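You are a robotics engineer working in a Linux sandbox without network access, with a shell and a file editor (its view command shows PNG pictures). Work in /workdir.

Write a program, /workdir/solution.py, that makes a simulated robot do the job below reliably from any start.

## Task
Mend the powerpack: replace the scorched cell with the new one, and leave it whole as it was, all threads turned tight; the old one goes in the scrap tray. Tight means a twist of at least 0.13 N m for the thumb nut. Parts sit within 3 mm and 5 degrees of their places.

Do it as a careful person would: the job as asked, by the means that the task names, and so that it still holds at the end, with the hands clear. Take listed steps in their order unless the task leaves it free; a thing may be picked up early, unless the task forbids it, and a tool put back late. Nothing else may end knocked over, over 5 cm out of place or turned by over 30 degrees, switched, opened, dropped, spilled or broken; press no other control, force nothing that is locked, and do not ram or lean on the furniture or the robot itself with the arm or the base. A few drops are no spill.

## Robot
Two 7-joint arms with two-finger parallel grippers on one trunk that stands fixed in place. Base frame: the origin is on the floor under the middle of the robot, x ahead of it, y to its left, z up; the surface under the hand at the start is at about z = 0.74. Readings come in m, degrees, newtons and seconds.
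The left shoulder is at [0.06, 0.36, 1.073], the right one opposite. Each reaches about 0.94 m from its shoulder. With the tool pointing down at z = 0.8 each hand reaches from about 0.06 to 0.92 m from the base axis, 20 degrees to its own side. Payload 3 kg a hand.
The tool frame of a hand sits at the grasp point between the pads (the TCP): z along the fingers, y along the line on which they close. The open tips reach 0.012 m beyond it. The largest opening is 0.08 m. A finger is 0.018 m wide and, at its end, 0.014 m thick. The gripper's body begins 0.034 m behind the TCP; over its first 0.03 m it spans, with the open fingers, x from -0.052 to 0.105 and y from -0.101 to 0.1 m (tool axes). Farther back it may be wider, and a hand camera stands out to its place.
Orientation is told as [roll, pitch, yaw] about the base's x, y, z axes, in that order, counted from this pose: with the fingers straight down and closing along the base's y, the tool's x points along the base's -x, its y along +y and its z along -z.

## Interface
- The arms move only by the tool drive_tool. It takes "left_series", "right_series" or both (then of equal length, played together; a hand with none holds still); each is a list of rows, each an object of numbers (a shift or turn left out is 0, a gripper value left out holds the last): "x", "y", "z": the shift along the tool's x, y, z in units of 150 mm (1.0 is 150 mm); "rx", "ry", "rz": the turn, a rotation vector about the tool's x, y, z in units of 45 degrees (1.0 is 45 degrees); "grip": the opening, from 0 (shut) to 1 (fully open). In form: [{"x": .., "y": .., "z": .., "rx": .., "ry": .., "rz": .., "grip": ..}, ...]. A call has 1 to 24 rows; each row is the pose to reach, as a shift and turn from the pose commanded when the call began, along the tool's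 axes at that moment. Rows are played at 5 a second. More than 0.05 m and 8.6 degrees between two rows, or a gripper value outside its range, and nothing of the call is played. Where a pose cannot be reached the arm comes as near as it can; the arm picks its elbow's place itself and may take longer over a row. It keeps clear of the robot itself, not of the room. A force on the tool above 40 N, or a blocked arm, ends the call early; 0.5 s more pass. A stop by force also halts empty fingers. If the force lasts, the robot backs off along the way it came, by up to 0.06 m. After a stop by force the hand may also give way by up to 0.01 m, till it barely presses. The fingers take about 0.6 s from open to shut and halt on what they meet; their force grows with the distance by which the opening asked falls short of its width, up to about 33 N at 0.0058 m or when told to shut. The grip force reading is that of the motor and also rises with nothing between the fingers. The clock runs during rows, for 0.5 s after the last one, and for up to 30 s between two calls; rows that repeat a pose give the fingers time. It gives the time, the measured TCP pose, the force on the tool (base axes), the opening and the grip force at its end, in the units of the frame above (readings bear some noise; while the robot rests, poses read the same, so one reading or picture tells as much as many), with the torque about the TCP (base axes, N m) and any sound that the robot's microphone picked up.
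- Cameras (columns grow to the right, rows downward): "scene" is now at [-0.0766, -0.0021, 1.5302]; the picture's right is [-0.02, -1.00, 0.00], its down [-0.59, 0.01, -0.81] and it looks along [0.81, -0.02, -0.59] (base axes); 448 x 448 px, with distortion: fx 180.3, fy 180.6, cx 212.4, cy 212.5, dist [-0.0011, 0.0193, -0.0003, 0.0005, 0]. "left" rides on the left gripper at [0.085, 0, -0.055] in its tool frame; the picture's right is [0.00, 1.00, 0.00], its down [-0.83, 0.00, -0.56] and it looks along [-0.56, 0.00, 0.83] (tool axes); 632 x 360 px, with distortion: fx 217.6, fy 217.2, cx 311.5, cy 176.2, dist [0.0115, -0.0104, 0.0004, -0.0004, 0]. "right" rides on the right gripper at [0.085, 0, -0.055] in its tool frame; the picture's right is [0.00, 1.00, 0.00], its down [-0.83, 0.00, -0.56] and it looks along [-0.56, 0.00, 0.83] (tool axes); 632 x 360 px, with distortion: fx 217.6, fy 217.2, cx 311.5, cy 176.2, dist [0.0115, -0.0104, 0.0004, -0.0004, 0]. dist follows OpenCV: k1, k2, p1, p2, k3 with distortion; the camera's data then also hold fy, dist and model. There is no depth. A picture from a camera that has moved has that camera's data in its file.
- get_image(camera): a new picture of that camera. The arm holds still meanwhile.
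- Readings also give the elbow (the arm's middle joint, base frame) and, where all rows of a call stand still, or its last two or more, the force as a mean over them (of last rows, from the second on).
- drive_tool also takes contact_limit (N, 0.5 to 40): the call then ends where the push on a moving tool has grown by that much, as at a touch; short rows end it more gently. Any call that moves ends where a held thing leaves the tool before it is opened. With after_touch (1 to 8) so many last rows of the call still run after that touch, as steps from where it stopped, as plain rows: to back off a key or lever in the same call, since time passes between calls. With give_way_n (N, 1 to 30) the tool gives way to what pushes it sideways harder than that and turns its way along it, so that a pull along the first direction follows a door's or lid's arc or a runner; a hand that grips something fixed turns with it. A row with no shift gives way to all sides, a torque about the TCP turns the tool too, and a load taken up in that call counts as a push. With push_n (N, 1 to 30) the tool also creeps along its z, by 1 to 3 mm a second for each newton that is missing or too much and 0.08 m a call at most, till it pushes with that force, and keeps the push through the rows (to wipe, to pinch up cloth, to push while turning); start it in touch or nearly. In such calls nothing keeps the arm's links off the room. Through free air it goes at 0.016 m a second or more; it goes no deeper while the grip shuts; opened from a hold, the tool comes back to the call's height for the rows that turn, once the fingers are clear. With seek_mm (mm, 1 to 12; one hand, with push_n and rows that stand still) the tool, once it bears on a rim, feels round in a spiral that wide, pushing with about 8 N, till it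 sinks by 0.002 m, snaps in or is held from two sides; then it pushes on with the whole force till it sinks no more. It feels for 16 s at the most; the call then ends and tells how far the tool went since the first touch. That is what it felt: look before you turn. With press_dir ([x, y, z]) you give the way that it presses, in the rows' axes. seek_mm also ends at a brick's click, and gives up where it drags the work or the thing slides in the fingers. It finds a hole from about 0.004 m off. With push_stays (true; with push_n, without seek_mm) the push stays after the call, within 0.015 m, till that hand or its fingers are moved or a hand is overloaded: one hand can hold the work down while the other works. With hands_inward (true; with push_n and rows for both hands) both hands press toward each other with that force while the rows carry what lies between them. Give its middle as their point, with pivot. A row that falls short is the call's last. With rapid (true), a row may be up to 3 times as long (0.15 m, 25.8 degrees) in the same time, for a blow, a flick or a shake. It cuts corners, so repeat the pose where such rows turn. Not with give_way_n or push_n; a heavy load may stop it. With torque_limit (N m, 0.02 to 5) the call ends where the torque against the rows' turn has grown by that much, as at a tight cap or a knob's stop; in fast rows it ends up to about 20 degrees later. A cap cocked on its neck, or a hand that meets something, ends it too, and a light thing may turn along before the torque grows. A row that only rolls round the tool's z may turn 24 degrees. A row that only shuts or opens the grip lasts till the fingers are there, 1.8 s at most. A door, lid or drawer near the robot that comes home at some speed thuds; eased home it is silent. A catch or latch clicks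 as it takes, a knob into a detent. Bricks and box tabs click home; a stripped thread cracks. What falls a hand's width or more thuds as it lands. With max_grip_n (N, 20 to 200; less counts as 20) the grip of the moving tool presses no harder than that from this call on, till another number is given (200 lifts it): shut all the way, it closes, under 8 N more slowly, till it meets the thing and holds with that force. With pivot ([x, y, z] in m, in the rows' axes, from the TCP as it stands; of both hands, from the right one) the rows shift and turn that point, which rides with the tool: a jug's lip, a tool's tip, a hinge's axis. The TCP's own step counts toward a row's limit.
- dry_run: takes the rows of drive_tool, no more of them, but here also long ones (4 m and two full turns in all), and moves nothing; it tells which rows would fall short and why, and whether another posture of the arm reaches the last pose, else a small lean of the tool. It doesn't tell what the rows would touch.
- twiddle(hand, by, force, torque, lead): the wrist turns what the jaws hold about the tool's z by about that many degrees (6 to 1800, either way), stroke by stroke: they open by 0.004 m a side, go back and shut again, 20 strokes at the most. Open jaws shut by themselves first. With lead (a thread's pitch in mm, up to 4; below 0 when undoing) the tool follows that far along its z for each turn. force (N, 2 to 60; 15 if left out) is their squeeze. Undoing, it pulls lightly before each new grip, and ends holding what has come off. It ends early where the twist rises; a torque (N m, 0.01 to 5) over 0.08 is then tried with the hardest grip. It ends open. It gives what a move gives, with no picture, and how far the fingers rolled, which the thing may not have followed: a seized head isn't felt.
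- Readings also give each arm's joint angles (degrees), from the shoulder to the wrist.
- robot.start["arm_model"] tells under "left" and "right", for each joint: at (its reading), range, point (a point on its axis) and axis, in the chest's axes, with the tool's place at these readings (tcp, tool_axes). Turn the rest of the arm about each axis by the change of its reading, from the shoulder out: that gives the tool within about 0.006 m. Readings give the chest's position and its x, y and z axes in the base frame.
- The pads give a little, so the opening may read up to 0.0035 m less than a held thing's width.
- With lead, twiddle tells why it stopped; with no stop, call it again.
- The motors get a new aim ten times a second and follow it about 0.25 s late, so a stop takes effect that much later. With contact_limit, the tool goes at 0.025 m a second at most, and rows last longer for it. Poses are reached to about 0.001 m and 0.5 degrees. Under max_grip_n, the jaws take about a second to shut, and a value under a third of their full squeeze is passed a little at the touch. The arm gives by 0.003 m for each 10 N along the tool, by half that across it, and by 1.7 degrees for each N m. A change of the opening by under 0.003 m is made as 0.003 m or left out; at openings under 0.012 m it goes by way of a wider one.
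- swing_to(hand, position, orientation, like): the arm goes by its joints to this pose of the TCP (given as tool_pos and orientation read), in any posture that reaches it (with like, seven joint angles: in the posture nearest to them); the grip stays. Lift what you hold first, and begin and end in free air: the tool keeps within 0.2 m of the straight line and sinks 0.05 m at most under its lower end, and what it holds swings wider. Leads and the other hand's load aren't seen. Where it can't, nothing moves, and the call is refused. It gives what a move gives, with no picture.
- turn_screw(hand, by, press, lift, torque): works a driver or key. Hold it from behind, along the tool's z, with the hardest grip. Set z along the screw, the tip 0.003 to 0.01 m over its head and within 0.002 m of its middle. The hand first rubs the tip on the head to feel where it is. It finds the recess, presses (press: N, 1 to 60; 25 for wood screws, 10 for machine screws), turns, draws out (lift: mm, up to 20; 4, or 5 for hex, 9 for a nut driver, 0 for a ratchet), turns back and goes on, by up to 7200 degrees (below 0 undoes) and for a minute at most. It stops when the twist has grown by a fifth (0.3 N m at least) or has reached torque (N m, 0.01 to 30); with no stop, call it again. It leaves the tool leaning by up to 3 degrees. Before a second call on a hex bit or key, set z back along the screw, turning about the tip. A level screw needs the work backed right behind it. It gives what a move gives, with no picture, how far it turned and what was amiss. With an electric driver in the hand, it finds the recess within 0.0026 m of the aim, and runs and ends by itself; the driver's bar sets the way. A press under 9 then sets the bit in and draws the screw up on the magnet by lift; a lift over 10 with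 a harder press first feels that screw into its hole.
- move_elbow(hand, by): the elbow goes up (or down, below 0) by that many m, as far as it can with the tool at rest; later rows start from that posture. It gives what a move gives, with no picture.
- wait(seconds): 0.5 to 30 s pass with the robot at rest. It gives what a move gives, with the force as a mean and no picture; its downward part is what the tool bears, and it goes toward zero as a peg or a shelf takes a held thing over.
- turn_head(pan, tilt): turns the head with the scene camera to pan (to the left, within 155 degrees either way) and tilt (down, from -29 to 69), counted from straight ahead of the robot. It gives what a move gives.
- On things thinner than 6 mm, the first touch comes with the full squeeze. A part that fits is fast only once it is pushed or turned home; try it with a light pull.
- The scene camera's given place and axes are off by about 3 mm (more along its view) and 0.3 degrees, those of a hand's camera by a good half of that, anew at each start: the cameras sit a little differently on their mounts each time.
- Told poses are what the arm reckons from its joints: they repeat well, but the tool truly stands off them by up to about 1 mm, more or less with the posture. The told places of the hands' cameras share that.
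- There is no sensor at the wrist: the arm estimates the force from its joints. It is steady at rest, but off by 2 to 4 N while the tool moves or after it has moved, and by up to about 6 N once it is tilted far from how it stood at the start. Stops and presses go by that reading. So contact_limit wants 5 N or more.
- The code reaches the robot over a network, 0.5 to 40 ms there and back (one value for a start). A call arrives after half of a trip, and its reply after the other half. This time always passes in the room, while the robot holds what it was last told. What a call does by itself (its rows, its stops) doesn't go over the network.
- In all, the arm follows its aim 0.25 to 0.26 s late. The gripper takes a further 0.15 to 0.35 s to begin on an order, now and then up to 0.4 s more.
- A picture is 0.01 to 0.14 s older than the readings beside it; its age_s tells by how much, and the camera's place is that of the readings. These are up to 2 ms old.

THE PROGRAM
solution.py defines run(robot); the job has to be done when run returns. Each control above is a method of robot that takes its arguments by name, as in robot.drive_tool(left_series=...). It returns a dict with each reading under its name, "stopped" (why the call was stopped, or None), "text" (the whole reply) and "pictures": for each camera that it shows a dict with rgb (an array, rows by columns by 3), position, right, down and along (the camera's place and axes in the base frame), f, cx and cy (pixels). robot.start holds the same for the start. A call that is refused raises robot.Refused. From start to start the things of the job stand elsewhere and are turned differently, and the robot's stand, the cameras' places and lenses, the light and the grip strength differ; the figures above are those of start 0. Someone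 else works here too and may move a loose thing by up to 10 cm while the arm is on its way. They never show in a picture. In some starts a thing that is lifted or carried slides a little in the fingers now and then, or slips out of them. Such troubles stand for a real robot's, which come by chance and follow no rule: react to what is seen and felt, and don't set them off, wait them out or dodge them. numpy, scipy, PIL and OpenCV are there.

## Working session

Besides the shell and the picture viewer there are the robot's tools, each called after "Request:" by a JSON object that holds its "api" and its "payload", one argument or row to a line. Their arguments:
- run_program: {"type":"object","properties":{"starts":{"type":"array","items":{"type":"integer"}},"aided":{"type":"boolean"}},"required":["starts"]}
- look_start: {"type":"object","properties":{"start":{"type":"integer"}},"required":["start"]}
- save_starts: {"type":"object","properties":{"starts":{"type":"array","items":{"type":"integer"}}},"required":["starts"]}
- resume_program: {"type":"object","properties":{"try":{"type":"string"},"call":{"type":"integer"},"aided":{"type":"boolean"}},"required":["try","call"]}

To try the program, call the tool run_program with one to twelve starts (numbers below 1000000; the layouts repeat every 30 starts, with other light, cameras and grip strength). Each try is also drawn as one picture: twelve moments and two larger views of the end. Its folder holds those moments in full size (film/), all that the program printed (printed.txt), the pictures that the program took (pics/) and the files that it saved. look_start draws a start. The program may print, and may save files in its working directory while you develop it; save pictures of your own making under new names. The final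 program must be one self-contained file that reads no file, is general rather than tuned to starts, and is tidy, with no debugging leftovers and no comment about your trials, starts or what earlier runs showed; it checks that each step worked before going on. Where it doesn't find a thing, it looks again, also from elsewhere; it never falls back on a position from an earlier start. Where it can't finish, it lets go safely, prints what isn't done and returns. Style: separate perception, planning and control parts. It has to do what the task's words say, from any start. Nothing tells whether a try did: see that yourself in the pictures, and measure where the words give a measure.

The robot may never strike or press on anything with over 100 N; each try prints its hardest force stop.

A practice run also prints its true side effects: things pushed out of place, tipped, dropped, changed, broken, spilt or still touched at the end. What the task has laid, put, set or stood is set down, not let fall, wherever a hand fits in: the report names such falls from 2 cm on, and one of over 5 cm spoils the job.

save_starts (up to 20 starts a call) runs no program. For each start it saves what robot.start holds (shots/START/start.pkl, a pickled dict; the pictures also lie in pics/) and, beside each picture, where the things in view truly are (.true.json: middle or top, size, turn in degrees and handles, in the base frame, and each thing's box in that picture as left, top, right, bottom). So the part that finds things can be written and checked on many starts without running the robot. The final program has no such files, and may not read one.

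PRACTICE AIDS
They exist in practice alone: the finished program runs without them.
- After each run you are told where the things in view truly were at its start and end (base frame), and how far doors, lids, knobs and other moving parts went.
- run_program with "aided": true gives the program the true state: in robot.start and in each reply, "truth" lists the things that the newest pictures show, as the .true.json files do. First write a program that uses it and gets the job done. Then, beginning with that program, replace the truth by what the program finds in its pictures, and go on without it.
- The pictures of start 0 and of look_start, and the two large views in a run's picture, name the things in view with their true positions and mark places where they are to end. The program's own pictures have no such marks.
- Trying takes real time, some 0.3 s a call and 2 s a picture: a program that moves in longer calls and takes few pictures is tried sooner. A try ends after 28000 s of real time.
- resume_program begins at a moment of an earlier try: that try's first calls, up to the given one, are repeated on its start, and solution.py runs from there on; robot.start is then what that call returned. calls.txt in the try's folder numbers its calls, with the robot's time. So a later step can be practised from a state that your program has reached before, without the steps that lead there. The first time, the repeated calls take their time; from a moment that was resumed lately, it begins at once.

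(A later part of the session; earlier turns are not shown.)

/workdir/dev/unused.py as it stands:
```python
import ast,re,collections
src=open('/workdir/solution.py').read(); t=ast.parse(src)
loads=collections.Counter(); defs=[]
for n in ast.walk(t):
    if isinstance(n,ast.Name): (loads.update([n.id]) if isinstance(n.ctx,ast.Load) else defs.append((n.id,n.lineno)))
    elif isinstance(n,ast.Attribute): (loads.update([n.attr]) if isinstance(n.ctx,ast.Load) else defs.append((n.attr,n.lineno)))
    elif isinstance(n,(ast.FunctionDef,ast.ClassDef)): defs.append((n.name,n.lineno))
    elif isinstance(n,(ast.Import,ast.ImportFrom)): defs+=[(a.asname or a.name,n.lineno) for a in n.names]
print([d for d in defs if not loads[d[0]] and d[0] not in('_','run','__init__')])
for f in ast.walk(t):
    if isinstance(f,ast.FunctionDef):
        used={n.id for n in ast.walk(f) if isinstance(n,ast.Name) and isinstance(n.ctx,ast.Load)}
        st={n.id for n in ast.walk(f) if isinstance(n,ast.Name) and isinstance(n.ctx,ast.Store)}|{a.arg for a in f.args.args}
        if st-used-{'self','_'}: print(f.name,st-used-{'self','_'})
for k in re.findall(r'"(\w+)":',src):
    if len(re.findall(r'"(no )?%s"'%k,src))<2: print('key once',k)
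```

Request:
{"api": "run_program", "payload": {
  "starts": [74,82,103,110,111,112,113,114,115,116,117,118],
  "aided": true
}}

```text
start 74: the program ran to its end; ended at 1489 s after 485 calls; force stops 0; side effects: none; picture: runs/057_start74/film.png
truly, at the start (base frame, m): cell frame middle [0.563, -0.045, 0.81], turned -90.0 degrees; contact lid middle [0.563, -0.045, 0.822], turned -90.0 degrees; new cell middle [0.666, -0.006, 0.773], turned 140.0 degrees; thumb nut middle [0.563, 0.018, 0.836], turned -90.0 degrees; thumb nut middle [0.563, -0.108, 0.836], turned -90.0 degrees; scrap tray top [0.48, -0.031, 0.744], turned -173.0 degrees; orange keycap middle [0.594, 0.192, 0.745], turned -90.0 degrees; grey keycap middle [0.646, 0.192, 0.745], turned -97.0 degrees; grey keycap middle [0.594, 0.24, 0.745], turned -90.0 degrees; orange keycap middle [0.646, 0.24, 0.745], turned -97.0 degrees; cell stand middle [0.563, 0.105, 0.751], turned -90.0 degrees; swab tube middle [0.47, -0.294, 0.785], turned -90.0 degrees; teal keycap middle [0.593, 0.288, 0.745], turned -83.0 degrees; teal keycap middle [0.646, 0.288, 0.745], turned -83.0 degrees; black knob middle [0.725, 0.255, 0.748], turned -90.0 degrees; red lens brush middle [0.38, -0.312, 0.788], turned -90.0 degrees
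truly, at the end (base frame, m): cell frame middle [0.563, -0.047, 0.81], turned -89.0 degrees; contact lid middle [0.562, -0.046, 0.822], turned -89.0 degrees; battery cell middle [0.562, -0.013, 0.781], turned -89.0 degrees; battery cell middle [0.562, -0.035, 0.781], turned -89.0 degrees; new cell middle [0.563, -0.058, 0.781], turned -117.0 degrees; battery cell middle [0.563, -0.08, 0.781], turned -89.0 degrees; thumb nut middle [0.561, 0.017, 0.836], turned -50.0 degrees; thumb nut middle [0.564, -0.109, 0.836], turned -68.0 degrees; scorched cell middle [0.48, -0.029, 0.777], turned -90.0 degrees; scrap tray top [0.48, -0.031, 0.744], turned -173.0 degrees; screen spray middle [0.39, -0.444, 0.795], turned -90.0 degrees; air blower middle [0.385, -0.377, 0.798], turned -90.0 degrees; putty pot middle [0.475, -0.417, 0.769], turned -90.0 degrees; red lens brush middle [0.38, -0.312, 0.788], turned -90.0 degrees; lens fluid bottle middle [0.48, -0.347, 0.774], turned -90.0 degrees; swab tube middle [0.47, -0.294, 0.785], turned -90.0 degrees
While trying to put the new cell in: the new cell has left the fingers.
While trying to put the new cell on a free place: the new cell has left the fingers.
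While trying to put the new cell in: the new cell has left the fingers.
The powerpack is mended.

start 82: the program ran to its end; ended at 1475 s after 481 calls; force stops 0; side effects: none; picture: runs/057_start82/film.png
truly, at the start (base frame, m): cell frame middle [0.563, -0.095, 0.81], turned -90.0 degrees; contact lid middle [0.563, -0.095, 0.822], turned -90.0 degrees; battery cell middle [0.563, -0.061, 0.781], turned -90.0 degrees; battery cell middle [0.563, -0.084, 0.781], turned -90.0 degrees; new cell middle [0.491, 0.012, 0.773], turned -101.0 degrees; battery cell middle [0.563, -0.129, 0.781], turned -90.0 degrees; thumb nut middle [0.563, -0.032, 0.836], turned -90.0 degrees; thumb nut middle [0.563, -0.158, 0.836], turned -90.0 degrees; scorched cell middle [0.563, -0.106, 0.781], turned -90.0 degrees; scrap tray top [0.467, -0.108, 0.744], turned 98.0 degrees; swab tube middle [0.47, -0.344, 0.785], turned -90.0 degrees; red lens brush middle [0.38, -0.362, 0.788], turned -90.0 degrees; grey keycap middle [0.594, 0.19, 0.745], turned -90.0 degrees; lens fluid bottle middle [0.48, -0.397, 0.774], turned -90.0 degrees; orange keycap middle [0.594, 0.142, 0.745], turned -90.0 degrees; teal keycap middle [0.594, 0.238, 0.745], turned -83.0 degrees
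truly, at the end (base frame, m): cell frame middle [0.562, -0.094, 0.81], turned -91.0 degrees; contact lid middle [0.562, -0.094, 0.822], turned -91.0 degrees; battery cell middle [0.562, -0.06, 0.781], turned -91.0 degrees; battery cell middle [0.562, -0.083, 0.781], turned -91.0 degrees; new cell middle [0.562, -0.105, 0.781], turned -63.0 degrees; battery cell middle [0.561, -0.128, 0.781], turned -90.0 degrees; thumb nut middle [0.563, -0.031, 0.836], turned -69.0 degrees; thumb nut middle [0.561, -0.157, 0.836], turned -72.0 degrees; scorched cell middle [0.467, -0.107, 0.777], turned -104.0 degrees; scrap tray top [0.467, -0.108, 0.744], turned 98.0 degrees; screen spray middle [0.39, -0.494, 0.795], turned -90.0 degrees; air blower middle [0.385, -0.427, 0.798], turned -90.0 degrees; red lens brush middle [0.38, -0.362, 0.788], turned -90.0 degrees; putty pot middle [0.475, -0.467, 0.769], turned -90.0 degrees; lens fluid bottle middle [0.48, -0.397, 0.774], turned -90.0 degrees; swab tube middle [0.47, -0.344, 0.785], turned -90.0 degrees
While trying to put the scorched cell in the tray: the scorched cell has left the fingers.
While trying to put the scorched cell in the tray: the scorched cell has left the fingers.
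While trying to put the new cell in: the new cell has left the fingers.
While trying to screw the first thumb nut on: the fingers did not get the thumb nut.
The powerpack is mended.

start 103: the program ran to its end; ended at 1490 s after 478 calls; force stops 0; side effects: none; picture: runs/057_start103/film.png
truly, at the start (base frame, m): contact lid middle [0.513, 0.005, 0.822], turned -90.0 degrees; new cell middle [0.589, 0.152, 0.773], turned -136.0 degrees; thumb nut middle [0.513, 0.068, 0.836], turned -90.0 degrees; thumb nut middle [0.513, -0.058, 0.836], turned -90.0 degrees; scrap tray top [0.535, -0.145, 0.744], turned -90.0 degrees; swab tube middle [0.42, -0.244, 0.785], turned -90.0 degrees; scrap tray middle [0.535, -0.145, 0.752], turned -90.0 degrees; lens fluid bottle middle [0.43, -0.297, 0.774], turned -90.0 degrees; grey keycap middle [0.596, 0.242, 0.745], turned -97.0 degrees; orange keycap middle [0.544, 0.242, 0.745], turned -90.0 degrees; orange keycap middle [0.596, 0.29, 0.745], turned -97.0 degrees; cell stand middle [0.513, 0.155, 0.751], turned -90.0 degrees; grey keycap middle [0.544, 0.29, 0.745], turned -90.0 degrees; cleaning caddy middle [0.433, -0.322, 0.752], turned -90.0 degrees; black knob middle [0.675, 0.305, 0.748], turned -90.0 degrees; powerpack base middle [0.513, 0.005, 0.79], turned -90.0 degrees
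truly, at the end (base frame, m): cell frame middle [0.514, 0.004, 0.81], turned 89.0 degrees; contact lid middle [0.514, 0.004, 0.822], turned -91.0 degrees; battery cell middle [0.514, 0.038, 0.781], turned -91.0 degrees; battery cell middle [0.514, 0.016, 0.781], turned -91.0 degrees; new cell middle [0.514, -0.007, 0.781], turned -136.0 degrees; battery cell middle [0.514, -0.03, 0.781], turned -91.0 degrees; thumb nut middle [0.515, 0.067, 0.836], turned 136.0 degrees; thumb nut middle [0.513, -0.059, 0.836], turned 49.0 degrees; scorched cell middle [0.535, -0.144, 0.777], turned -91.0 degrees; scrap tray top [0.535, -0.145, 0.744], turned -90.0 degrees; screen spray middle [0.34, -0.394, 0.795], turned -90.0 degrees; putty pot middle [0.425, -0.367, 0.769], turned -90.0 degrees; air blower middle [0.335, -0.327, 0.798], turned -90.0 degrees; red lens brush middle [0.33, -0.262, 0.788], turned -90.0 degrees; lens fluid bottle middle [0.43, -0.297, 0.774], turned -90.0 degrees; swab tube middle [0.42, -0.244, 0.785], turned -90.0 degrees
While trying to take the second thumb nut off: the thumb nut has left the fingers.
While trying to take the frame off: the frame has left the fingers.
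While trying to take the frame off: the frame has left the fingers.
The powerpack is mended.

start 110: the program ran to its end; ended at 1727 s after 648 calls; force stops 0; side effects: none; picture: runs/057_start110/film.png
truly, at the start (base frame, m): cell frame middle [0.563, -0.045, 0.81], turned -90.0 degrees; contact lid middle [0.563, -0.045, 0.822], turned -90.0 degrees; new cell middle [0.661, -0.089, 0.773], turned -42.0 degrees; thumb nut middle [0.563, 0.018, 0.836], turned -90.0 degrees; thumb nut middle [0.563, -0.108, 0.836], turned -90.0 degrees; scrap tray top [0.585, -0.195, 0.744], turned -90.0 degrees; grey keycap middle [0.646, 0.192, 0.745], turned -97.0 degrees; orange keycap middle [0.594, 0.192, 0.745], turned -90.0 degrees; orange keycap middle [0.646, 0.24, 0.745], turned -97.0 degrees; grey keycap middle [0.594, 0.24, 0.745], turned -90.0 degrees; cell stand middle [0.563, 0.105, 0.751], turned -90.0 degrees; teal keycap middle [0.646, 0.288, 0.745], turned -83.0 degrees; teal keycap middle [0.593, 0.288, 0.745], turned -83.0 degrees; black knob middle [0.725, 0.255, 0.748], turned -90.0 degrees; swab tube middle [0.47, -0.294, 0.785], turned -90.0 degrees; lens fluid bottle middle [0.48, -0.347, 0.774], turned -90.0 degrees
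truly, at the end (base frame, m): cell frame middle [0.564, -0.046, 0.81], turned 90.0 degrees; contact lid middle [0.564, -0.046, 0.822], turned -90.0 degrees; battery cell middle [0.563, -0.012, 0.781], turned -89.0 degrees; battery cell middle [0.564, -0.035, 0.781], turned -90.0 degrees; new cell middle [0.563, -0.057, 0.781], turned -11.0 degrees; battery cell middle [0.564, -0.08, 0.781], turned -90.0 degrees; thumb nut middle [0.563, 0.017, 0.836], turned -68.0 degrees; thumb nut middle [0.564, -0.109, 0.836], turned 51.0 degrees; scorched cell middle [0.586, -0.192, 0.777], turned -90.0 degrees; scrap tray top [0.585, -0.195, 0.744], turned -90.0 degrees; screen spray middle [0.39, -0.444, 0.795], turned -90.0 degrees; air blower middle [0.385, -0.377, 0.798], turned -90.0 degrees; putty pot middle [0.475, -0.417, 0.769], turned -90.0 degrees; red lens brush middle [0.38, -0.312, 0.788], turned -90.0 degrees; lens fluid bottle middle [0.48, -0.347, 0.774], turned -90.0 degrees; swab tube middle [0.47, -0.294, 0.785], turned -90.0 degrees
While trying to take the first thumb nut off: the thumb nut has left the fingers.
While trying to take the lid off: the lid has left the fingers.
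While trying to put the frame on a free place: the frame lay where the fingers could not grip it.
While trying to put the frame on a free place: the frame has left the fingers.
While trying to put the lid on a free place: the lid lay where the fingers could not grip it.
While trying to put the lid back: the lid has left the fingers.
While trying to screw the first thumb nut on: the thumb nut has left the fingers.
The powerpack is mended.

start 111: the program ran to its end; ended at 2016 s after 780 calls; force stops 0; side effects: none; picture: runs/057_start111/film.png
truly, at the start (base frame, m): cell frame middle [0.513, 0.105, 0.81], turned -90.0 degrees; contact lid middle [0.513, 0.105, 0.822], turned -90.0 degrees; new cell middle [0.6, 0.086, 0.773], turned 167.0 degrees; thumb nut middle [0.513, 0.168, 0.836], turned -90.0 degrees; thumb nut middle [0.513, 0.042, 0.836], turned -90.0 degrees; scrap tray top [0.535, -0.045, 0.744], turned -90.0 degrees; swab tube middle [0.42, -0.144, 0.785], turned -90.0 degrees; scrap tray middle [0.535, -0.045, 0.752], turned -90.0 degrees; lens fluid bottle middle [0.43, -0.197, 0.774], turned -90.0 degrees; cleaning caddy middle [0.433, -0.222, 0.752], turned -90.0 degrees; red lens brush middle [0.33, -0.162, 0.788], turned -90.0 degrees; putty pot middle [0.425, -0.267, 0.769], turned -90.0 degrees; powerpack base middle [0.513, 0.105, 0.79], turned -90.0 degrees; air blower middle [0.335, -0.227, 0.798], turned -90.0 degrees; cell stand middle [0.513, 0.255, 0.751], turned -90.0 degrees; screen spray middle [0.34, -0.294, 0.795], turned -90.0 degrees
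truly, at the end (base frame, m): cell frame middle [0.512, 0.103, 0.81], turned 89.0 degrees; contact lid middle [0.512, 0.103, 0.822], turned -91.0 degrees; battery cell middle [0.513, 0.137, 0.781], turned -90.0 degrees; battery cell middle [0.512, 0.115, 0.781], turned -91.0 degrees; new cell middle [0.512, 0.092, 0.781], turned 144.0 degrees; battery cell middle [0.512, 0.07, 0.781], turned -90.0 degrees; thumb nut middle [0.513, 0.166, 0.836], turned -68.0 degrees; thumb nut middle [0.512, 0.04, 0.836], turned -47.0 degrees; scorched cell middle [0.535, -0.043, 0.777], turned -91.0 degrees; scrap tray top [0.535, -0.045, 0.744], turned -90.0 degrees; screen spray middle [0.34, -0.294, 0.795], turned -90.0 degrees; keypad base middle [0.545, 0.59, 0.755], turned -90.0 degrees; putty pot middle [0.425, -0.267, 0.769], turned -90.0 degrees; air blower middle [0.335, -0.227, 0.798], turned -90.0 degrees; circuit board middle [0.637, 0.59, 0.764], turned -90.0 degrees
While trying to take the first thumb nut off: the thumb nut has left the fingers.
While trying to take the frame off: the frame has left the fingers.
While trying to take the frame off: the frame has left the fingers.
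While trying to put the frame on a free place: the frame lay where the fingers could not grip it.
While trying to put the frame on a free place: the frame lay where the fingers could not grip it.
While trying to put the frame back: the frame does not come to lie as it is needed.
The powerpack is mended.

start 112: the program ran to its end; ended at 774 s after 205 calls; force stops 0; side effects: none; picture: runs/057_start112/film.png
truly, at the start (base frame, m): cell frame middle [0.563, -0.095, 0.81], turned -90.0 degrees; contact lid middle [0.563, -0.095, 0.822], turned -90.0 degrees; new cell middle [0.491, 0.012, 0.773], turned -101.0 degrees; thumb nut middle [0.563, -0.032, 0.836], turned -90.0 degrees; thumb nut middle [0.563, -0.158, 0.836], turned -90.0 degrees; scrap tray top [0.467, -0.108, 0.744], turned 98.0 degrees; swab tube middle [0.47, -0.344, 0.785], turned -90.0 degrees; lens fluid bottle middle [0.48, -0.397, 0.774], turned -90.0 degrees; cleaning caddy middle [0.483, -0.422, 0.752], turned -90.0 degrees; putty pot middle [0.475, -0.467, 0.769], turned -90.0 degrees; red lens brush middle [0.38, -0.362, 0.788], turned -90.0 degrees; orange keycap middle [0.594, 0.142, 0.745], turned -90.0 degrees; grey keycap middle [0.594, 0.19, 0.745], turned -90.0 degrees; cell stand middle [0.563, 0.055, 0.751], turned -90.0 degrees; teal keycap middle [0.594, 0.238, 0.745], turned -83.0 degrees; powerpack base middle [0.563, -0.095, 0.79], turned -90.0 degrees
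truly, at the end (base frame, m): cell frame middle [0.56, -0.094, 0.81], turned -88.0 degrees; contact lid middle [0.56, -0.094, 0.822], turned -88.0 degrees; battery cell middle [0.559, -0.06, 0.781], turned -89.0 degrees; battery cell middle [0.56, -0.083, 0.781], turned -88.0 degrees; new cell middle [0.491, 0.012, 0.773], turned -101.0 degrees; battery cell middle [0.562, -0.127, 0.781], turned -88.0 degrees; thumb nut middle [0.541, -0.031, 0.759], turned 103.0 degrees; thumb nut middle [0.385, -0.207, 0.746], turned -53.0 degrees; scorched cell middle [0.561, -0.105, 0.781], turned -88.0 degrees; scrap tray top [0.467, -0.108, 0.744], turned 98.0 degrees; screen spray middle [0.39, -0.494, 0.795], turned -90.0 degrees; air blower middle [0.385, -0.427, 0.798], turned -90.0 degrees; red lens brush middle [0.38, -0.362, 0.788], turned -90.0 degrees; putty pot middle [0.475, -0.467, 0.769], turned -90.0 degrees; lens fluid bottle middle [0.48, -0.397, 0.774], turned -90.0 degrees; swab tube middle [0.47, -0.344, 0.785], turned -90.0 degrees
While trying to take the second thumb nut off: the thumb nut has left the fingers.
While trying to take the second thumb nut off: the thumb nut has left the fingers.
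Stopped: the thumb nut is not to be seen.
Not done: find the thumb nut; take the lid off; take the frame off; put the scorched cell in the tray; put the new cell in; put the frame back; put the lid back; screw the first thumb nut on; screw the second thumb nut on; turn the first thumb nut down; turn the second thumb nut down; tighten the first thumb nut; tighten the second thumb nut; see that the scorched cell is still in the tray.

start 113: the program ran to its end; ended at 1650 s after 589 calls; force stops 0; side effects: none; picture: runs/057_start113/film.png
truly, at the start (base frame, m): cell frame middle [0.563, 0.105, 0.81], turned -90.0 degrees; contact lid middle [0.563, 0.105, 0.822], turned -90.0 degrees; battery cell middle [0.563, 0.139, 0.781], turned -90.0 degrees; battery cell middle [0.563, 0.116, 0.781], turned -90.0 degrees; new cell middle [0.466, 0.157, 0.773], turned -65.0 degrees; battery cell middle [0.563, 0.071, 0.781], turned -90.0 degrees; thumb nut middle [0.563, 0.168, 0.836], turned -90.0 degrees; thumb nut middle [0.563, 0.042, 0.836], turned -90.0 degrees; scorched cell middle [0.563, 0.094, 0.781], turned -90.0 degrees; scrap tray top [0.612, -0.035, 0.744], turned -77.0 degrees; orange keycap middle [0.593, 0.342, 0.745], turned -90.0 degrees; grey keycap middle [0.593, 0.39, 0.745], turned -90.0 degrees; cell stand middle [0.563, 0.255, 0.751], turned -90.0 degrees; teal keycap middle [0.593, 0.438, 0.745], turned -83.0 degrees; grey keycap middle [0.646, 0.342, 0.745], turned -97.0 degrees; orange keycap middle [0.646, 0.39, 0.745], turned -97.0 degrees
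truly, at the end (base frame, m): cell frame middle [0.563, 0.104, 0.81], turned -90.0 degrees; contact lid middle [0.563, 0.103, 0.822], turned -90.0 degrees; battery cell middle [0.563, 0.138, 0.781], turned -90.0 degrees; battery cell middle [0.563, 0.115, 0.781], turned -91.0 degrees; new cell middle [0.563, 0.093, 0.781], turned -3.0 degrees; battery cell middle [0.563, 0.07, 0.781], turned -91.0 degrees; thumb nut middle [0.564, 0.167, 0.836], turned -68.0 degrees; thumb nut middle [0.563, 0.041, 0.836], turned 158.0 degrees; scorched cell middle [0.612, -0.032, 0.777], turned -90.0 degrees; scrap tray top [0.612, -0.035, 0.744], turned -77.0 degrees; screen spray middle [0.39, -0.294, 0.795], turned -90.0 degrees; putty pot middle [0.475, -0.267, 0.769], turned -90.0 degrees; air blower middle [0.385, -0.227, 0.798], turned -90.0 degrees; keypad base middle [0.595, 0.59, 0.755], turned -90.0 degrees
While trying to put the new cell in: the new cell has left the fingers.
While trying to put the frame back: the frame has left the fingers.
While trying to put the frame on a free place: the frame has left the fingers.
While trying to put the frame on a free place: the fingers did not get the frame.
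The powerpack is mended.

start 114: the program ran to its end; ended at 1491 s after 502 calls; force stops 0; side effects: none; picture: runs/057_start114/film.png
truly, at the start (base frame, m): contact lid middle [0.513, 0.005, 0.822], turned -90.0 degrees; new cell middle [0.451, 0.112, 0.773], turned 92.0 degrees; thumb nut middle [0.513, 0.068, 0.836], turned -90.0 degrees; thumb nut middle [0.513, -0.058, 0.836], turned -90.0 degrees; scrap tray top [0.535, -0.145, 0.744], turned -90.0 degrees; orange keycap middle [0.544, 0.242, 0.745], turned -90.0 degrees; grey keycap middle [0.596, 0.242, 0.745], turned -97.0 degrees; grey keycap middle [0.544, 0.29, 0.745], turned -90.0 degrees; cell stand middle [0.513, 0.155, 0.751], turned -90.0 degrees; orange keycap middle [0.596, 0.29, 0.745], turned -97.0 degrees; teal keycap middle [0.544, 0.338, 0.745], turned -83.0 degrees; teal keycap middle [0.596, 0.338, 0.745], turned -83.0 degrees; black knob middle [0.675, 0.305, 0.748], turned -90.0 degrees; powerpack base middle [0.513, 0.005, 0.79], turned -90.0 degrees; keypad base middle [0.545, 0.49, 0.755], turned -90.0 degrees; circuit board middle [0.637, 0.49, 0.764], turned -90.0 degrees
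truly, at the end (base frame, m): cell frame middle [0.514, 0.005, 0.81], turned -90.0 degrees; contact lid middle [0.514, 0.004, 0.822], turned -90.0 degrees; battery cell middle [0.514, 0.038, 0.781], turned -90.0 degrees; battery cell middle [0.514, 0.016, 0.781], turned -90.0 degrees; new cell middle [0.514, -0.006, 0.781], turned 76.0 degrees; battery cell middle [0.514, -0.029, 0.781], turned -91.0 degrees; thumb nut middle [0.515, 0.068, 0.836], turned -7.0 degrees; thumb nut middle [0.513, -0.058, 0.836], turned 164.0 degrees; scorched cell middle [0.535, -0.143, 0.777], turned -90.0 degrees; scrap tray top [0.535, -0.145, 0.744], turned -90.0 degrees; screen spray middle [0.34, -0.394, 0.795], turned -90.0 degrees; putty pot middle [0.425, -0.367, 0.769], turned -90.0 degrees; air blower middle [0.335, -0.327, 0.798], turned -90.0 degrees; red lens brush middle [0.33, -0.262, 0.788], turned -90.0 degrees; lens fluid bottle middle [0.43, -0.297, 0.774], turned -90.0 degrees; swab tube middle [0.42, -0.244, 0.785], turned -90.0 degrees
While trying to take the second thumb nut off: the thumb nut has left the fingers.
While trying to put the frame back: the right hand did not get to its place (the held thing left the tool).
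While trying to put the frame back: the lid has left the fingers.
While trying to screw the second thumb nut on: the thumb nut has left the fingers.
The powerpack is mended.

start 115: the program ran to its end; ended at 1315 s after 385 calls; force stops 0; side effects: none; picture: runs/057_start115/film.png
truly, at the start (base frame, m): cell frame middle [0.613, 0.005, 0.81], turned -90.0 degrees; contact lid middle [0.613, 0.005, 0.822], turned -90.0 degrees; battery cell middle [0.613, 0.039, 0.781], turned -90.0 degrees; battery cell middle [0.613, 0.017, 0.781], turned -90.0 degrees; new cell middle [0.517, 0.173, 0.773], turned 72.0 degrees; battery cell middle [0.613, -0.029, 0.781], turned -90.0 degrees; thumb nut middle [0.613, 0.068, 0.836], turned -90.0 degrees; thumb nut middle [0.613, -0.058, 0.836], turned -90.0 degrees; scorched cell middle [0.613, -0.006, 0.781], turned -90.0 degrees; scrap tray top [0.524, 0.006, 0.744], turned 11.0 degrees; swab tube middle [0.52, -0.244, 0.785], turned -90.0 degrees; red lens brush middle [0.43, -0.262, 0.788], turned -90.0 degrees; lens fluid bottle middle [0.53, -0.297, 0.774], turned -90.0 degrees; scrap tray middle [0.524, 0.006, 0.752], turned 11.0 degrees; powerpack base middle [0.613, 0.005, 0.79], turned -90.0 degrees; air blower middle [0.435, -0.327, 0.798], turned -90.0 degrees
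truly, at the end (base frame, m): cell frame middle [0.614, 0.004, 0.81], turned -90.0 degrees; contact lid middle [0.614, 0.004, 0.822], turned -90.0 degrees; battery cell middle [0.615, 0.038, 0.781], turned -91.0 degrees; battery cell middle [0.614, 0.016, 0.781], turned -90.0 degrees; new cell middle [0.614, -0.007, 0.781], turned 72.0 degrees; battery cell middle [0.614, -0.029, 0.781], turned -91.0 degrees; thumb nut middle [0.615, 0.068, 0.836], turned -66.0 degrees; thumb nut middle [0.614, -0.058, 0.836], turned 84.0 degrees; scorched cell middle [0.525, 0.008, 0.777], turned -90.0 degrees; scrap tray top [0.524, 0.006, 0.744], turned 11.0 degrees; screen spray middle [0.44, -0.394, 0.795], turned -90.0 degrees; air blower middle [0.435, -0.327, 0.798], turned -90.0 degrees; putty pot middle [0.525, -0.367, 0.769], turned -90.0 degrees; red lens brush middle [0.43, -0.262, 0.788], turned -90.0 degrees; lens fluid bottle middle [0.53, -0.297, 0.774], turned -90.0 degrees; swab tube middle [0.52, -0.244, 0.785], turned -90.0 degrees
While trying to take the first thumb nut off: the thumb nut has left the fingers.
The powerpack is mended.

start 116: the program ran to its end; ended at 1373 s after 419 calls; force stops 0; side effects: none; picture: runs/057_start116/film.png
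truly, at the start (base frame, m): cell frame middle [0.513, -0.045, 0.81], turned -90.0 degrees; contact lid middle [0.513, -0.045, 0.822], turned -90.0 degrees; new cell middle [0.447, 0.139, 0.773], turned -64.0 degrees; thumb nut middle [0.513, 0.018, 0.836], turned -90.0 degrees; thumb nut middle [0.513, -0.108, 0.836], turned -90.0 degrees; scrap tray top [0.535, -0.195, 0.744], turned -90.0 degrees; swab tube middle [0.42, -0.294, 0.785], turned -90.0 degrees; scrap tray middle [0.535, -0.195, 0.752], turned -90.0 degrees; lens fluid bottle middle [0.43, -0.347, 0.774], turned -90.0 degrees; powerpack base middle [0.513, -0.045, 0.79], turned -90.0 degrees; cleaning caddy middle [0.433, -0.372, 0.752], turned -90.0 degrees; red lens brush middle [0.33, -0.312, 0.788], turned -90.0 degrees; cell stand middle [0.513, 0.105, 0.751], turned -90.0 degrees; orange keycap middle [0.544, 0.192, 0.745], turned -90.0 degrees; grey keycap middle [0.544, 0.24, 0.745], turned -90.0 degrees; putty pot middle [0.425, -0.417, 0.769], turned -90.0 degrees
truly, at the end (base frame, m): cell frame middle [0.514, -0.046, 0.81], turned -90.0 degrees; contact lid middle [0.513, -0.047, 0.822], turned -90.0 degrees; battery cell middle [0.513, -0.013, 0.781], turned -90.0 degrees; battery cell middle [0.514, -0.035, 0.781], turned -90.0 degrees; new cell middle [0.514, -0.058, 0.781], turned -63.0 degrees; battery cell middle [0.514, -0.08, 0.781], turned -91.0 degrees; thumb nut middle [0.514, 0.017, 0.836], turned 12.0 degrees; thumb nut middle [0.514, -0.109, 0.836], turned 141.0 degrees; scorched cell middle [0.535, -0.194, 0.777], turned -85.0 degrees; scrap tray top [0.535, -0.195, 0.744], turned -90.0 degrees; screen spray middle [0.34, -0.444, 0.795], turned -90.0 degrees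; air blower middle [0.335, -0.377, 0.798], turned -90.0 degrees; putty pot middle [0.425, -0.417, 0.769], turned -90.0 degrees; red lens brush middle [0.33, -0.312, 0.788], turned -90.0 degrees; lens fluid bottle middle [0.43, -0.347, 0.774], turned -90.0 degrees; swab tube middle [0.42, -0.294, 0.785], turned -90.0 degrees
While trying to take the second thumb nut off: the thumb nut has left the fingers.
While trying to put the scorched cell in the tray: the scorched cell has left the fingers.
The powerpack is mended.

start 117: the program ran to its end; ended at 1432 s after 476 calls; force stops 0; side effects: none; picture: runs/057_start117/film.png
truly, at the start (base frame, m): cell frame middle [0.563, 0.055, 0.81], turned -90.0 degrees; contact lid middle [0.563, 0.055, 0.822], turned -90.0 degrees; new cell middle [0.487, 0.138, 0.773], turned -27.0 degrees; thumb nut middle [0.563, 0.118, 0.836], turned -90.0 degrees; thumb nut middle [0.563, -0.008, 0.836], turned -90.0 degrees; scrap tray top [0.585, -0.095, 0.744], turned -90.0 degrees; swab tube middle [0.47, -0.194, 0.785], turned -90.0 degrees; red lens brush middle [0.38, -0.212, 0.788], turned -90.0 degrees; lens fluid bottle middle [0.48, -0.247, 0.774], turned -90.0 degrees; orange keycap middle [0.593, 0.292, 0.745], turned -90.0 degrees; scrap tray middle [0.585, -0.095, 0.752], turned -90.0 degrees; grey keycap middle [0.646, 0.292, 0.745], turned -97.0 degrees; grey keycap middle [0.593, 0.34, 0.745], turned -90.0 degrees; orange keycap middle [0.646, 0.34, 0.745], turned -97.0 degrees; teal keycap middle [0.593, 0.388, 0.745], turned -83.0 degrees; teal keycap middle [0.646, 0.388, 0.745], turned -83.0 degrees
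truly, at the end (base frame, m): cell frame middle [0.563, 0.056, 0.81], turned -91.0 degrees; contact lid middle [0.563, 0.056, 0.822], turned -91.0 degrees; battery cell middle [0.563, 0.09, 0.781], turned -92.0 degrees; battery cell middle [0.563, 0.067, 0.781], turned -91.0 degrees; new cell middle [0.563, 0.044, 0.781], turned -58.0 degrees; battery cell middle [0.562, 0.022, 0.781], turned -92.0 degrees; thumb nut middle [0.562, -0.007, 0.836], turned -166.0 degrees; thumb nut middle [0.564, 0.119, 0.836], turned 103.0 degrees; scorched cell middle [0.585, -0.092, 0.777], turned -90.0 degrees; scrap tray top [0.585, -0.095, 0.744], turned -90.0 degrees; screen spray middle [0.39, -0.344, 0.795], turned -90.0 degrees; air blower middle [0.385, -0.277, 0.798], turned -90.0 degrees; putty pot middle [0.475, -0.317, 0.769], turned -90.0 degrees; red lens brush middle [0.38, -0.212, 0.788], turned -90.0 degrees; keypad base middle [0.595, 0.54, 0.755], turned -90.0 degrees; lens fluid bottle middle [0.48, -0.247, 0.774], turned -90.0 degrees
While trying to take the second thumb nut off: the thumb nut has left the fingers.
While trying to take the frame off: the frame has left the fingers.
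While trying to put the frame on a free place: the frame lay where the fingers could not grip it.
While trying to put the frame on a free place: the frame has left the fingers.
The powerpack is mended.

start 118: the program ran to its end; ended at 1601 s after 549 calls; force stops 0; side effects: bp worn was dropped, not set down; picture: runs/057_start118/film.png
truly, at the start (base frame, m): cell frame middle [0.513, -0.045, 0.81], turned -90.0 degrees; contact lid middle [0.513, -0.045, 0.822], turned -90.0 degrees; new cell middle [0.624, 0.093, 0.773], turned 33.0 degrees; thumb nut middle [0.513, 0.018, 0.836], turned -90.0 degrees; thumb nut middle [0.513, -0.108, 0.836], turned -90.0 degrees; scrap tray top [0.513, -0.192, 0.744], turned 62.0 degrees; swab tube middle [0.42, -0.294, 0.785], turned -90.0 degrees; lens fluid bottle middle [0.43, -0.347, 0.774], turned -90.0 degrees; cleaning caddy middle [0.433, -0.372, 0.752], turned -90.0 degrees; grey keycap middle [0.596, 0.192, 0.745], turned -97.0 degrees; putty pot middle [0.425, -0.417, 0.769], turned -90.0 degrees; orange keycap middle [0.596, 0.24, 0.745], turned -97.0 degrees; orange keycap middle [0.544, 0.192, 0.745], turned -90.0 degrees; grey keycap middle [0.544, 0.24, 0.745], turned -90.0 degrees; black knob middle [0.675, 0.255, 0.748], turned -90.0 degrees; teal keycap middle [0.596, 0.288, 0.745], turned -83.0 degrees
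truly, at the end (base frame, m): cell frame middle [0.513, -0.045, 0.81], turned -91.0 degrees; contact lid middle [0.513, -0.046, 0.822], turned -91.0 degrees; battery cell middle [0.514, -0.012, 0.781], turned -91.0 degrees; battery cell middle [0.514, -0.034, 0.781], turned -92.0 degrees; new cell middle [0.513, -0.056, 0.781], turned 32.0 degrees; battery cell middle [0.513, -0.079, 0.781], turned -92.0 degrees; thumb nut middle [0.515, 0.018, 0.836], turned -89.0 degrees; thumb nut middle [0.512, -0.108, 0.836], turned 44.0 degrees; scorched cell middle [0.515, -0.19, 0.777], turned 106.0 degrees; scrap tray top [0.514, -0.191, 0.744], turned 61.0 degrees; screen spray middle [0.34, -0.444, 0.795], turned -90.0 degrees; air blower middle [0.335, -0.377, 0.798], turned -90.0 degrees; putty pot middle [0.425, -0.417, 0.769], turned -90.0 degrees; red lens brush middle [0.33, -0.312, 0.788], turned -90.0 degrees; lens fluid bottle middle [0.43, -0.347, 0.774], turned -90.0 degrees; swab tube middle [0.42, -0.294, 0.785], turned -90.0 degrees
While trying to put the scorched cell in the tray: the scorched cell has left the fingers.
While trying to put the scorched cell in the tray: the scorched cell has left the fingers.
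While trying to put the scorched cell in the tray: the scorched cell has left the fingers.
The powerpack is mended.
```

```bash
cd /workdir && ls && cat mk.sh && ./mk.sh && diff solution.py old/solution_056.py; wc -l solution.py; python3 dev/unused.py
```

```text
__pycache__
brief.sh
dev
mk.sh
mont.py
old
pics
runs
shots
solution.py
src
start0
tab.py
v
#!/bin/sh
cd /workdir; cat src/*.py > solution.py
[ "$1" = dev ] && cat dev/hook.py $2 >> solution.py
python3 -m py_compile solution.py && wc -l solution.py
1886 solution.py
765,766c765
<     fits = [Fit([view.in_hand()], thing.shape, hold - at(z=down), free, reaches=(16, 11, 7, 4, 3, 2)) for down in (0.0, 0.008)]
<     slid = max(fits, key=lambda fit: fit.support - 8 * abs(fit.pose[2] - hold[2]))
---
>     slid = Fit([view.in_hand()], thing.shape, hold, free, reaches=(16, 11, 7, 4, 3, 2))
1886 solution.py
[]
key once grip
key once _series
```

```bash
cd /workdir && ls runs/057_start112 && tail -60 runs/057_start112/trace.txt; cat runs/057_start112/printed.txt | tail -30
```

```text
calls.txt
film
film.png
log.json
pics
printed.txt
solution.py
trace.txt
 492.8   #71 rest [-25.5, -43.0, -0.2, 153.0, -0.3, 70.0, -25.8] [350.0 -500.3 1100.1 | -0.2 0.0 0.2]
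 497.7 LANDED #74 [('b nut', [0.56, -0.031, 0.841], 0, 33.0), ('b nut', [0.385, -0.207, 0.746], 0, -53.0)]
 497.7   #74 pack [560.6 -94.0 740.0 | 0.0 0.0 91.1] lid {1: 4.4} true [0.561, -0.094, 0.79] yaw -89.0 tilt 0
 497.7 #74 remove_nut 1
 515.9   #81 twiddle 180 0.12 -> 180.0 [0.5589, -0.0316, 0.8482] [-0.1, 0.2, -89.9] None
 526.7   #82 twiddle -1080.0 0.21 -> -310.0 [0.5574, -0.0311, 0.8537] [-0.1, 0.1, -139.9] it has come off its thread and is still held
 527.9   #83 take r 0.02 [0.0 -0.0 -14.0 | 0.0 0.0 0.0] hand 0 220
 530.1 #86 set_down [356.0 -32.0 740.0 | 0.0 0.0 180.0]
 531.6   #87 ['heard: thud']
 531.6 DROP thumb nut #87 [490.4 -31.5 879.1 | -0.1 0.1 206.7] ['move', 'travel', 'set_down', 'g', 'park']
 533.8 PRINT While trying to take the second thumb nut off: the thumb nut has left the fingers.
 541.7 LANDED #93 [('b nut', [0.541, -0.031, 0.759], 90, 103.0), ('b nut', [0.385, -0.207, 0.746], 0, -53.0)]
 541.7   #93 pack [560.2 -93.4 740.0 | 0.0 0.0 92.1] lid {} true [0.56, -0.094, 0.79] yaw -88.0 tilt 0
 541.7 #93 search thumb nut
 546.7   #96 sight thumb nut False [468.0 -32.6 740.0 | 0.0 0.0 202.1] true [0.541, -0.031, 0.759] yaw 103.0 tilt 90
 550.8   #98 sight thumb nut False [468.0 -32.6 740.0 | 0.0 0.0 202.1] true [0.541, -0.031, 0.759] yaw 103.0 tilt 90
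 557.6   #101 sight thumb nut False [468.0 -32.6 740.0 | 0.0 0.0 202.1] true [0.541, -0.031, 0.759] yaw 103.0 tilt 90
 565.6   #105 sight thumb nut False [468.0 -32.6 740.0 | 0.0 0.0 202.1] true [0.541, -0.031, 0.759] yaw 103.0 tilt 90
 572.7   #108 sight thumb nut False [468.0 -32.6 740.0 | 0.0 0.0 202.1] true [0.541, -0.031, 0.759] yaw 103.0 tilt 90
 574.8   #110 sight thumb nut False [468.0 -32.6 740.0 | 0.0 0.0 202.1] true [0.541, -0.031, 0.759] yaw 103.0 tilt 90
 581.9   #113 sight thumb nut False [468.0 -32.6 740.0 | 0.0 0.0 202.1] true [0.541, -0.031, 0.759] yaw 103.0 tilt 90
 588.8   #116 sight thumb nut False [468.0 -32.6 740.0 | 0.0 0.0 202.1] true [0.541, -0.031, 0.759] yaw 103.0 tilt 90
 592.8   #118 sight thumb nut False [468.0 -32.6 740.0 | 0.0 0.0 202.1] true [0.541, -0.031, 0.759] yaw 103.0 tilt 90
 596.9   #120 sight thumb nut False [468.0 -32.6 740.0 | 0.0 0.0 202.1] true [0.541, -0.031, 0.759] yaw 103.0 tilt 90
 603.7   #123 sight thumb nut False [468.0 -32.6 740.0 | 0.0 0.0 202.1] true [0.541, -0.031, 0.759] yaw 103.0 tilt 90
 610.5   #126 sight thumb nut False [468.0 -32.6 740.0 | 0.0 0.0 202.1] true [0.541, -0.031, 0.759] yaw 103.0 tilt 90
 614.7   #128 sight thumb nut True [502.8 68.7 753.0 | 0.0 -180.0 0.0] true [0.541, -0.031, 0.759] yaw 103.0 tilt 90
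 623.3   #132 sight thumb nut False [502.8 68.7 753.0 | 0.0 -180.0 0.0] true [0.541, -0.031, 0.759] yaw 103.0 tilt 90
 631.3   #136 sight thumb nut False [502.8 68.7 753.0 | 0.0 -180.0 0.0] true [0.541, -0.031, 0.759] yaw 103.0 tilt 90
 631.3   #136 sight thumb nut True [591.6 175.9 750.2 | 0.0 -90.0 361.2] true [0.541, -0.031, 0.759] yaw 103.0 tilt 90
 639.8   #140 sight thumb nut False [591.6 175.9 750.2 | 0.0 -90.0 361.2] true [0.541, -0.031, 0.759] yaw 103.0 tilt 90
 647.4   #144 sight thumb nut False [591.6 175.9 750.2 | 0.0 -90.0 361.2] true [0.541, -0.031, 0.759] yaw 103.0 tilt 90
 647.4   #144 sight thumb nut False [468.0 -32.6 740.0 | 0.0 0.0 202.1] true [0.541, -0.031, 0.759] yaw 103.0 tilt 90
 653.8   #147 sight thumb nut False [468.0 -32.6 740.0 | 0.0 0.0 202.1] true [0.541, -0.031, 0.759] yaw 103.0 tilt 90
 653.8 #147 search thumb nut
 658.1   #150 sight thumb nut True [593.1 178.7 750.2 | 0.0 -90.0 360.2] true [0.541, -0.031, 0.759] yaw 103.0 tilt 90
 665.0   #154 sight thumb nut False [593.1 178.7 750.2 | 0.0 -90.0 360.2] true [0.541, -0.031, 0.759] yaw 103.0 tilt 90
 672.9   #158 sight thumb nut False [593.1 178.7 750.2 | 0.0 -90.0 360.2] true [0.541, -0.031, 0.759] yaw 103.0 tilt 90
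 672.9   #158 sight thumb nut False [468.0 -32.6 740.0 | 0.0 0.0 202.1] true [0.541, -0.031, 0.759] yaw 103.0 tilt 90
 677.6   #161 sight thumb nut False [468.0 -32.6 740.0 | 0.0 0.0 202.1] true [0.541, -0.031, 0.759] yaw 103.0 tilt 90
 684.2   #164 sight thumb nut False [468.0 -32.6 740.0 | 0.0 0.0 202.1] true [0.541, -0.031, 0.759] yaw 103.0 tilt 90
 692.4   #168 sight thumb nut False [468.0 -32.6 740.0 | 0.0 0.0 202.1] true [0.541, -0.031, 0.759] yaw 103.0 tilt 90
 699.1   #171 sight thumb nut False [468.0 -32.6 740.0 | 0.0 0.0 202.1] true [0.541, -0.031, 0.759] yaw 103.0 tilt 90
 701.6   #173 sight thumb nut False [468.0 -32.6 740.0 | 0.0 0.0 202.1] true [0.541, -0.031, 0.759] yaw 103.0 tilt 90
 708.5   #176 sight thumb nut False [468.0 -32.6 740.0 | 0.0 0.0 202.1] true [0.541, -0.031, 0.759] yaw 103.0 tilt 90
 715.6   #179 sight thumb nut False [468.0 -32.6 740.0 | 0.0 0.0 202.1] true [0.541, -0.031, 0.759] yaw 103.0 tilt 90
 719.9   #181 sight thumb nut False [468.0 -32.6 740.0 | 0.0 0.0 202.1] true [0.541, -0.031, 0.759] yaw 103.0 tilt 90
 724.2   #183 sight thumb nut False [468.0 -32.6 740.0 | 0.0 0.0 202.1] true [0.541, -0.031, 0.759] yaw 103.0 tilt 90
 731.1   #186 sight thumb nut False [468.0 -32.6 740.0 | 0.0 0.0 202.1] true [0.541, -0.031, 0.759] yaw 103.0 tilt 90
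 737.9   #189 sight thumb nut False [468.0 -32.6 740.0 | 0.0 0.0 202.1] true [0.541, -0.031, 0.759] yaw 103.0 tilt 90
 742.4   #191 sight thumb nut True [503.0 68.6 753.0 | 0.0 -180.0 0.0] true [0.541, -0.031, 0.759] yaw 103.0 tilt 90
 751.2   #195 sight thumb nut False [503.0 68.6 753.0 | 0.0 -180.0 0.0] true [0.541, -0.031, 0.759] yaw 103.0 tilt 90
 759.0   #199 sight thumb nut False [503.0 68.6 753.0 | 0.0 -180.0 0.0] true [0.541, -0.031, 0.759] yaw 103.0 tilt 90
 759.0   #199 sight thumb nut True [801.7 -44.1 750.2 | 0.0 -90.0 11.9] true [0.541, -0.031, 0.759] yaw 103.0 tilt 90
 759.0   #199 sight thumb nut False [468.0 -32.6 740.0 | 0.0 0.0 202.1] true [0.541, -0.031, 0.759] yaw 103.0 tilt 90
 765.6   #202 sight thumb nut False [468.0 -32.6 740.0 | 0.0 0.0 202.1] true [0.541, -0.031, 0.759] yaw 103.0 tilt 90
 765.6 PRINT Stopped: the thumb nut is not to be seen.
 773.6   #205 rest [-19.1, -43.3, -5.7, 153.0, -4.2, 70.2, -21.8] [349.5 -499.3 1100.0 | 0.0 0.0 -0.1]
 773.6 PRINT Not done: find the thumb nut; take the lid off; take the frame off; put the scorched cell in the tray; put the new cell in; put the frame back; put the lid back; screw the first thumb nut on; screw the second thumb nut on; turn the first thumb nut down; turn the second thumb nut down; tighten the first thumb nut; tighten the second thumb nut; see that the scorched cell is still in the tray.
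 773.6 end
While trying to take the second thumb nut off: the thumb nut has left the fingers.
While trying to take the second thumb nut off: the thumb nut has left the fingers.
Stopped: the thumb nut is not to be seen.
Not done: find the thumb nut; take the lid off; take the frame off; put the scorched cell in the tray; put the new cell in; put the frame back; put the lid back; screw the first thumb nut on; screw the second thumb nut on; turn the first thumb nut down; turn the second thumb nut down; tighten the first thumb nut; tighten the second thumb nut; see that the scorched cell is still in the tray.
```

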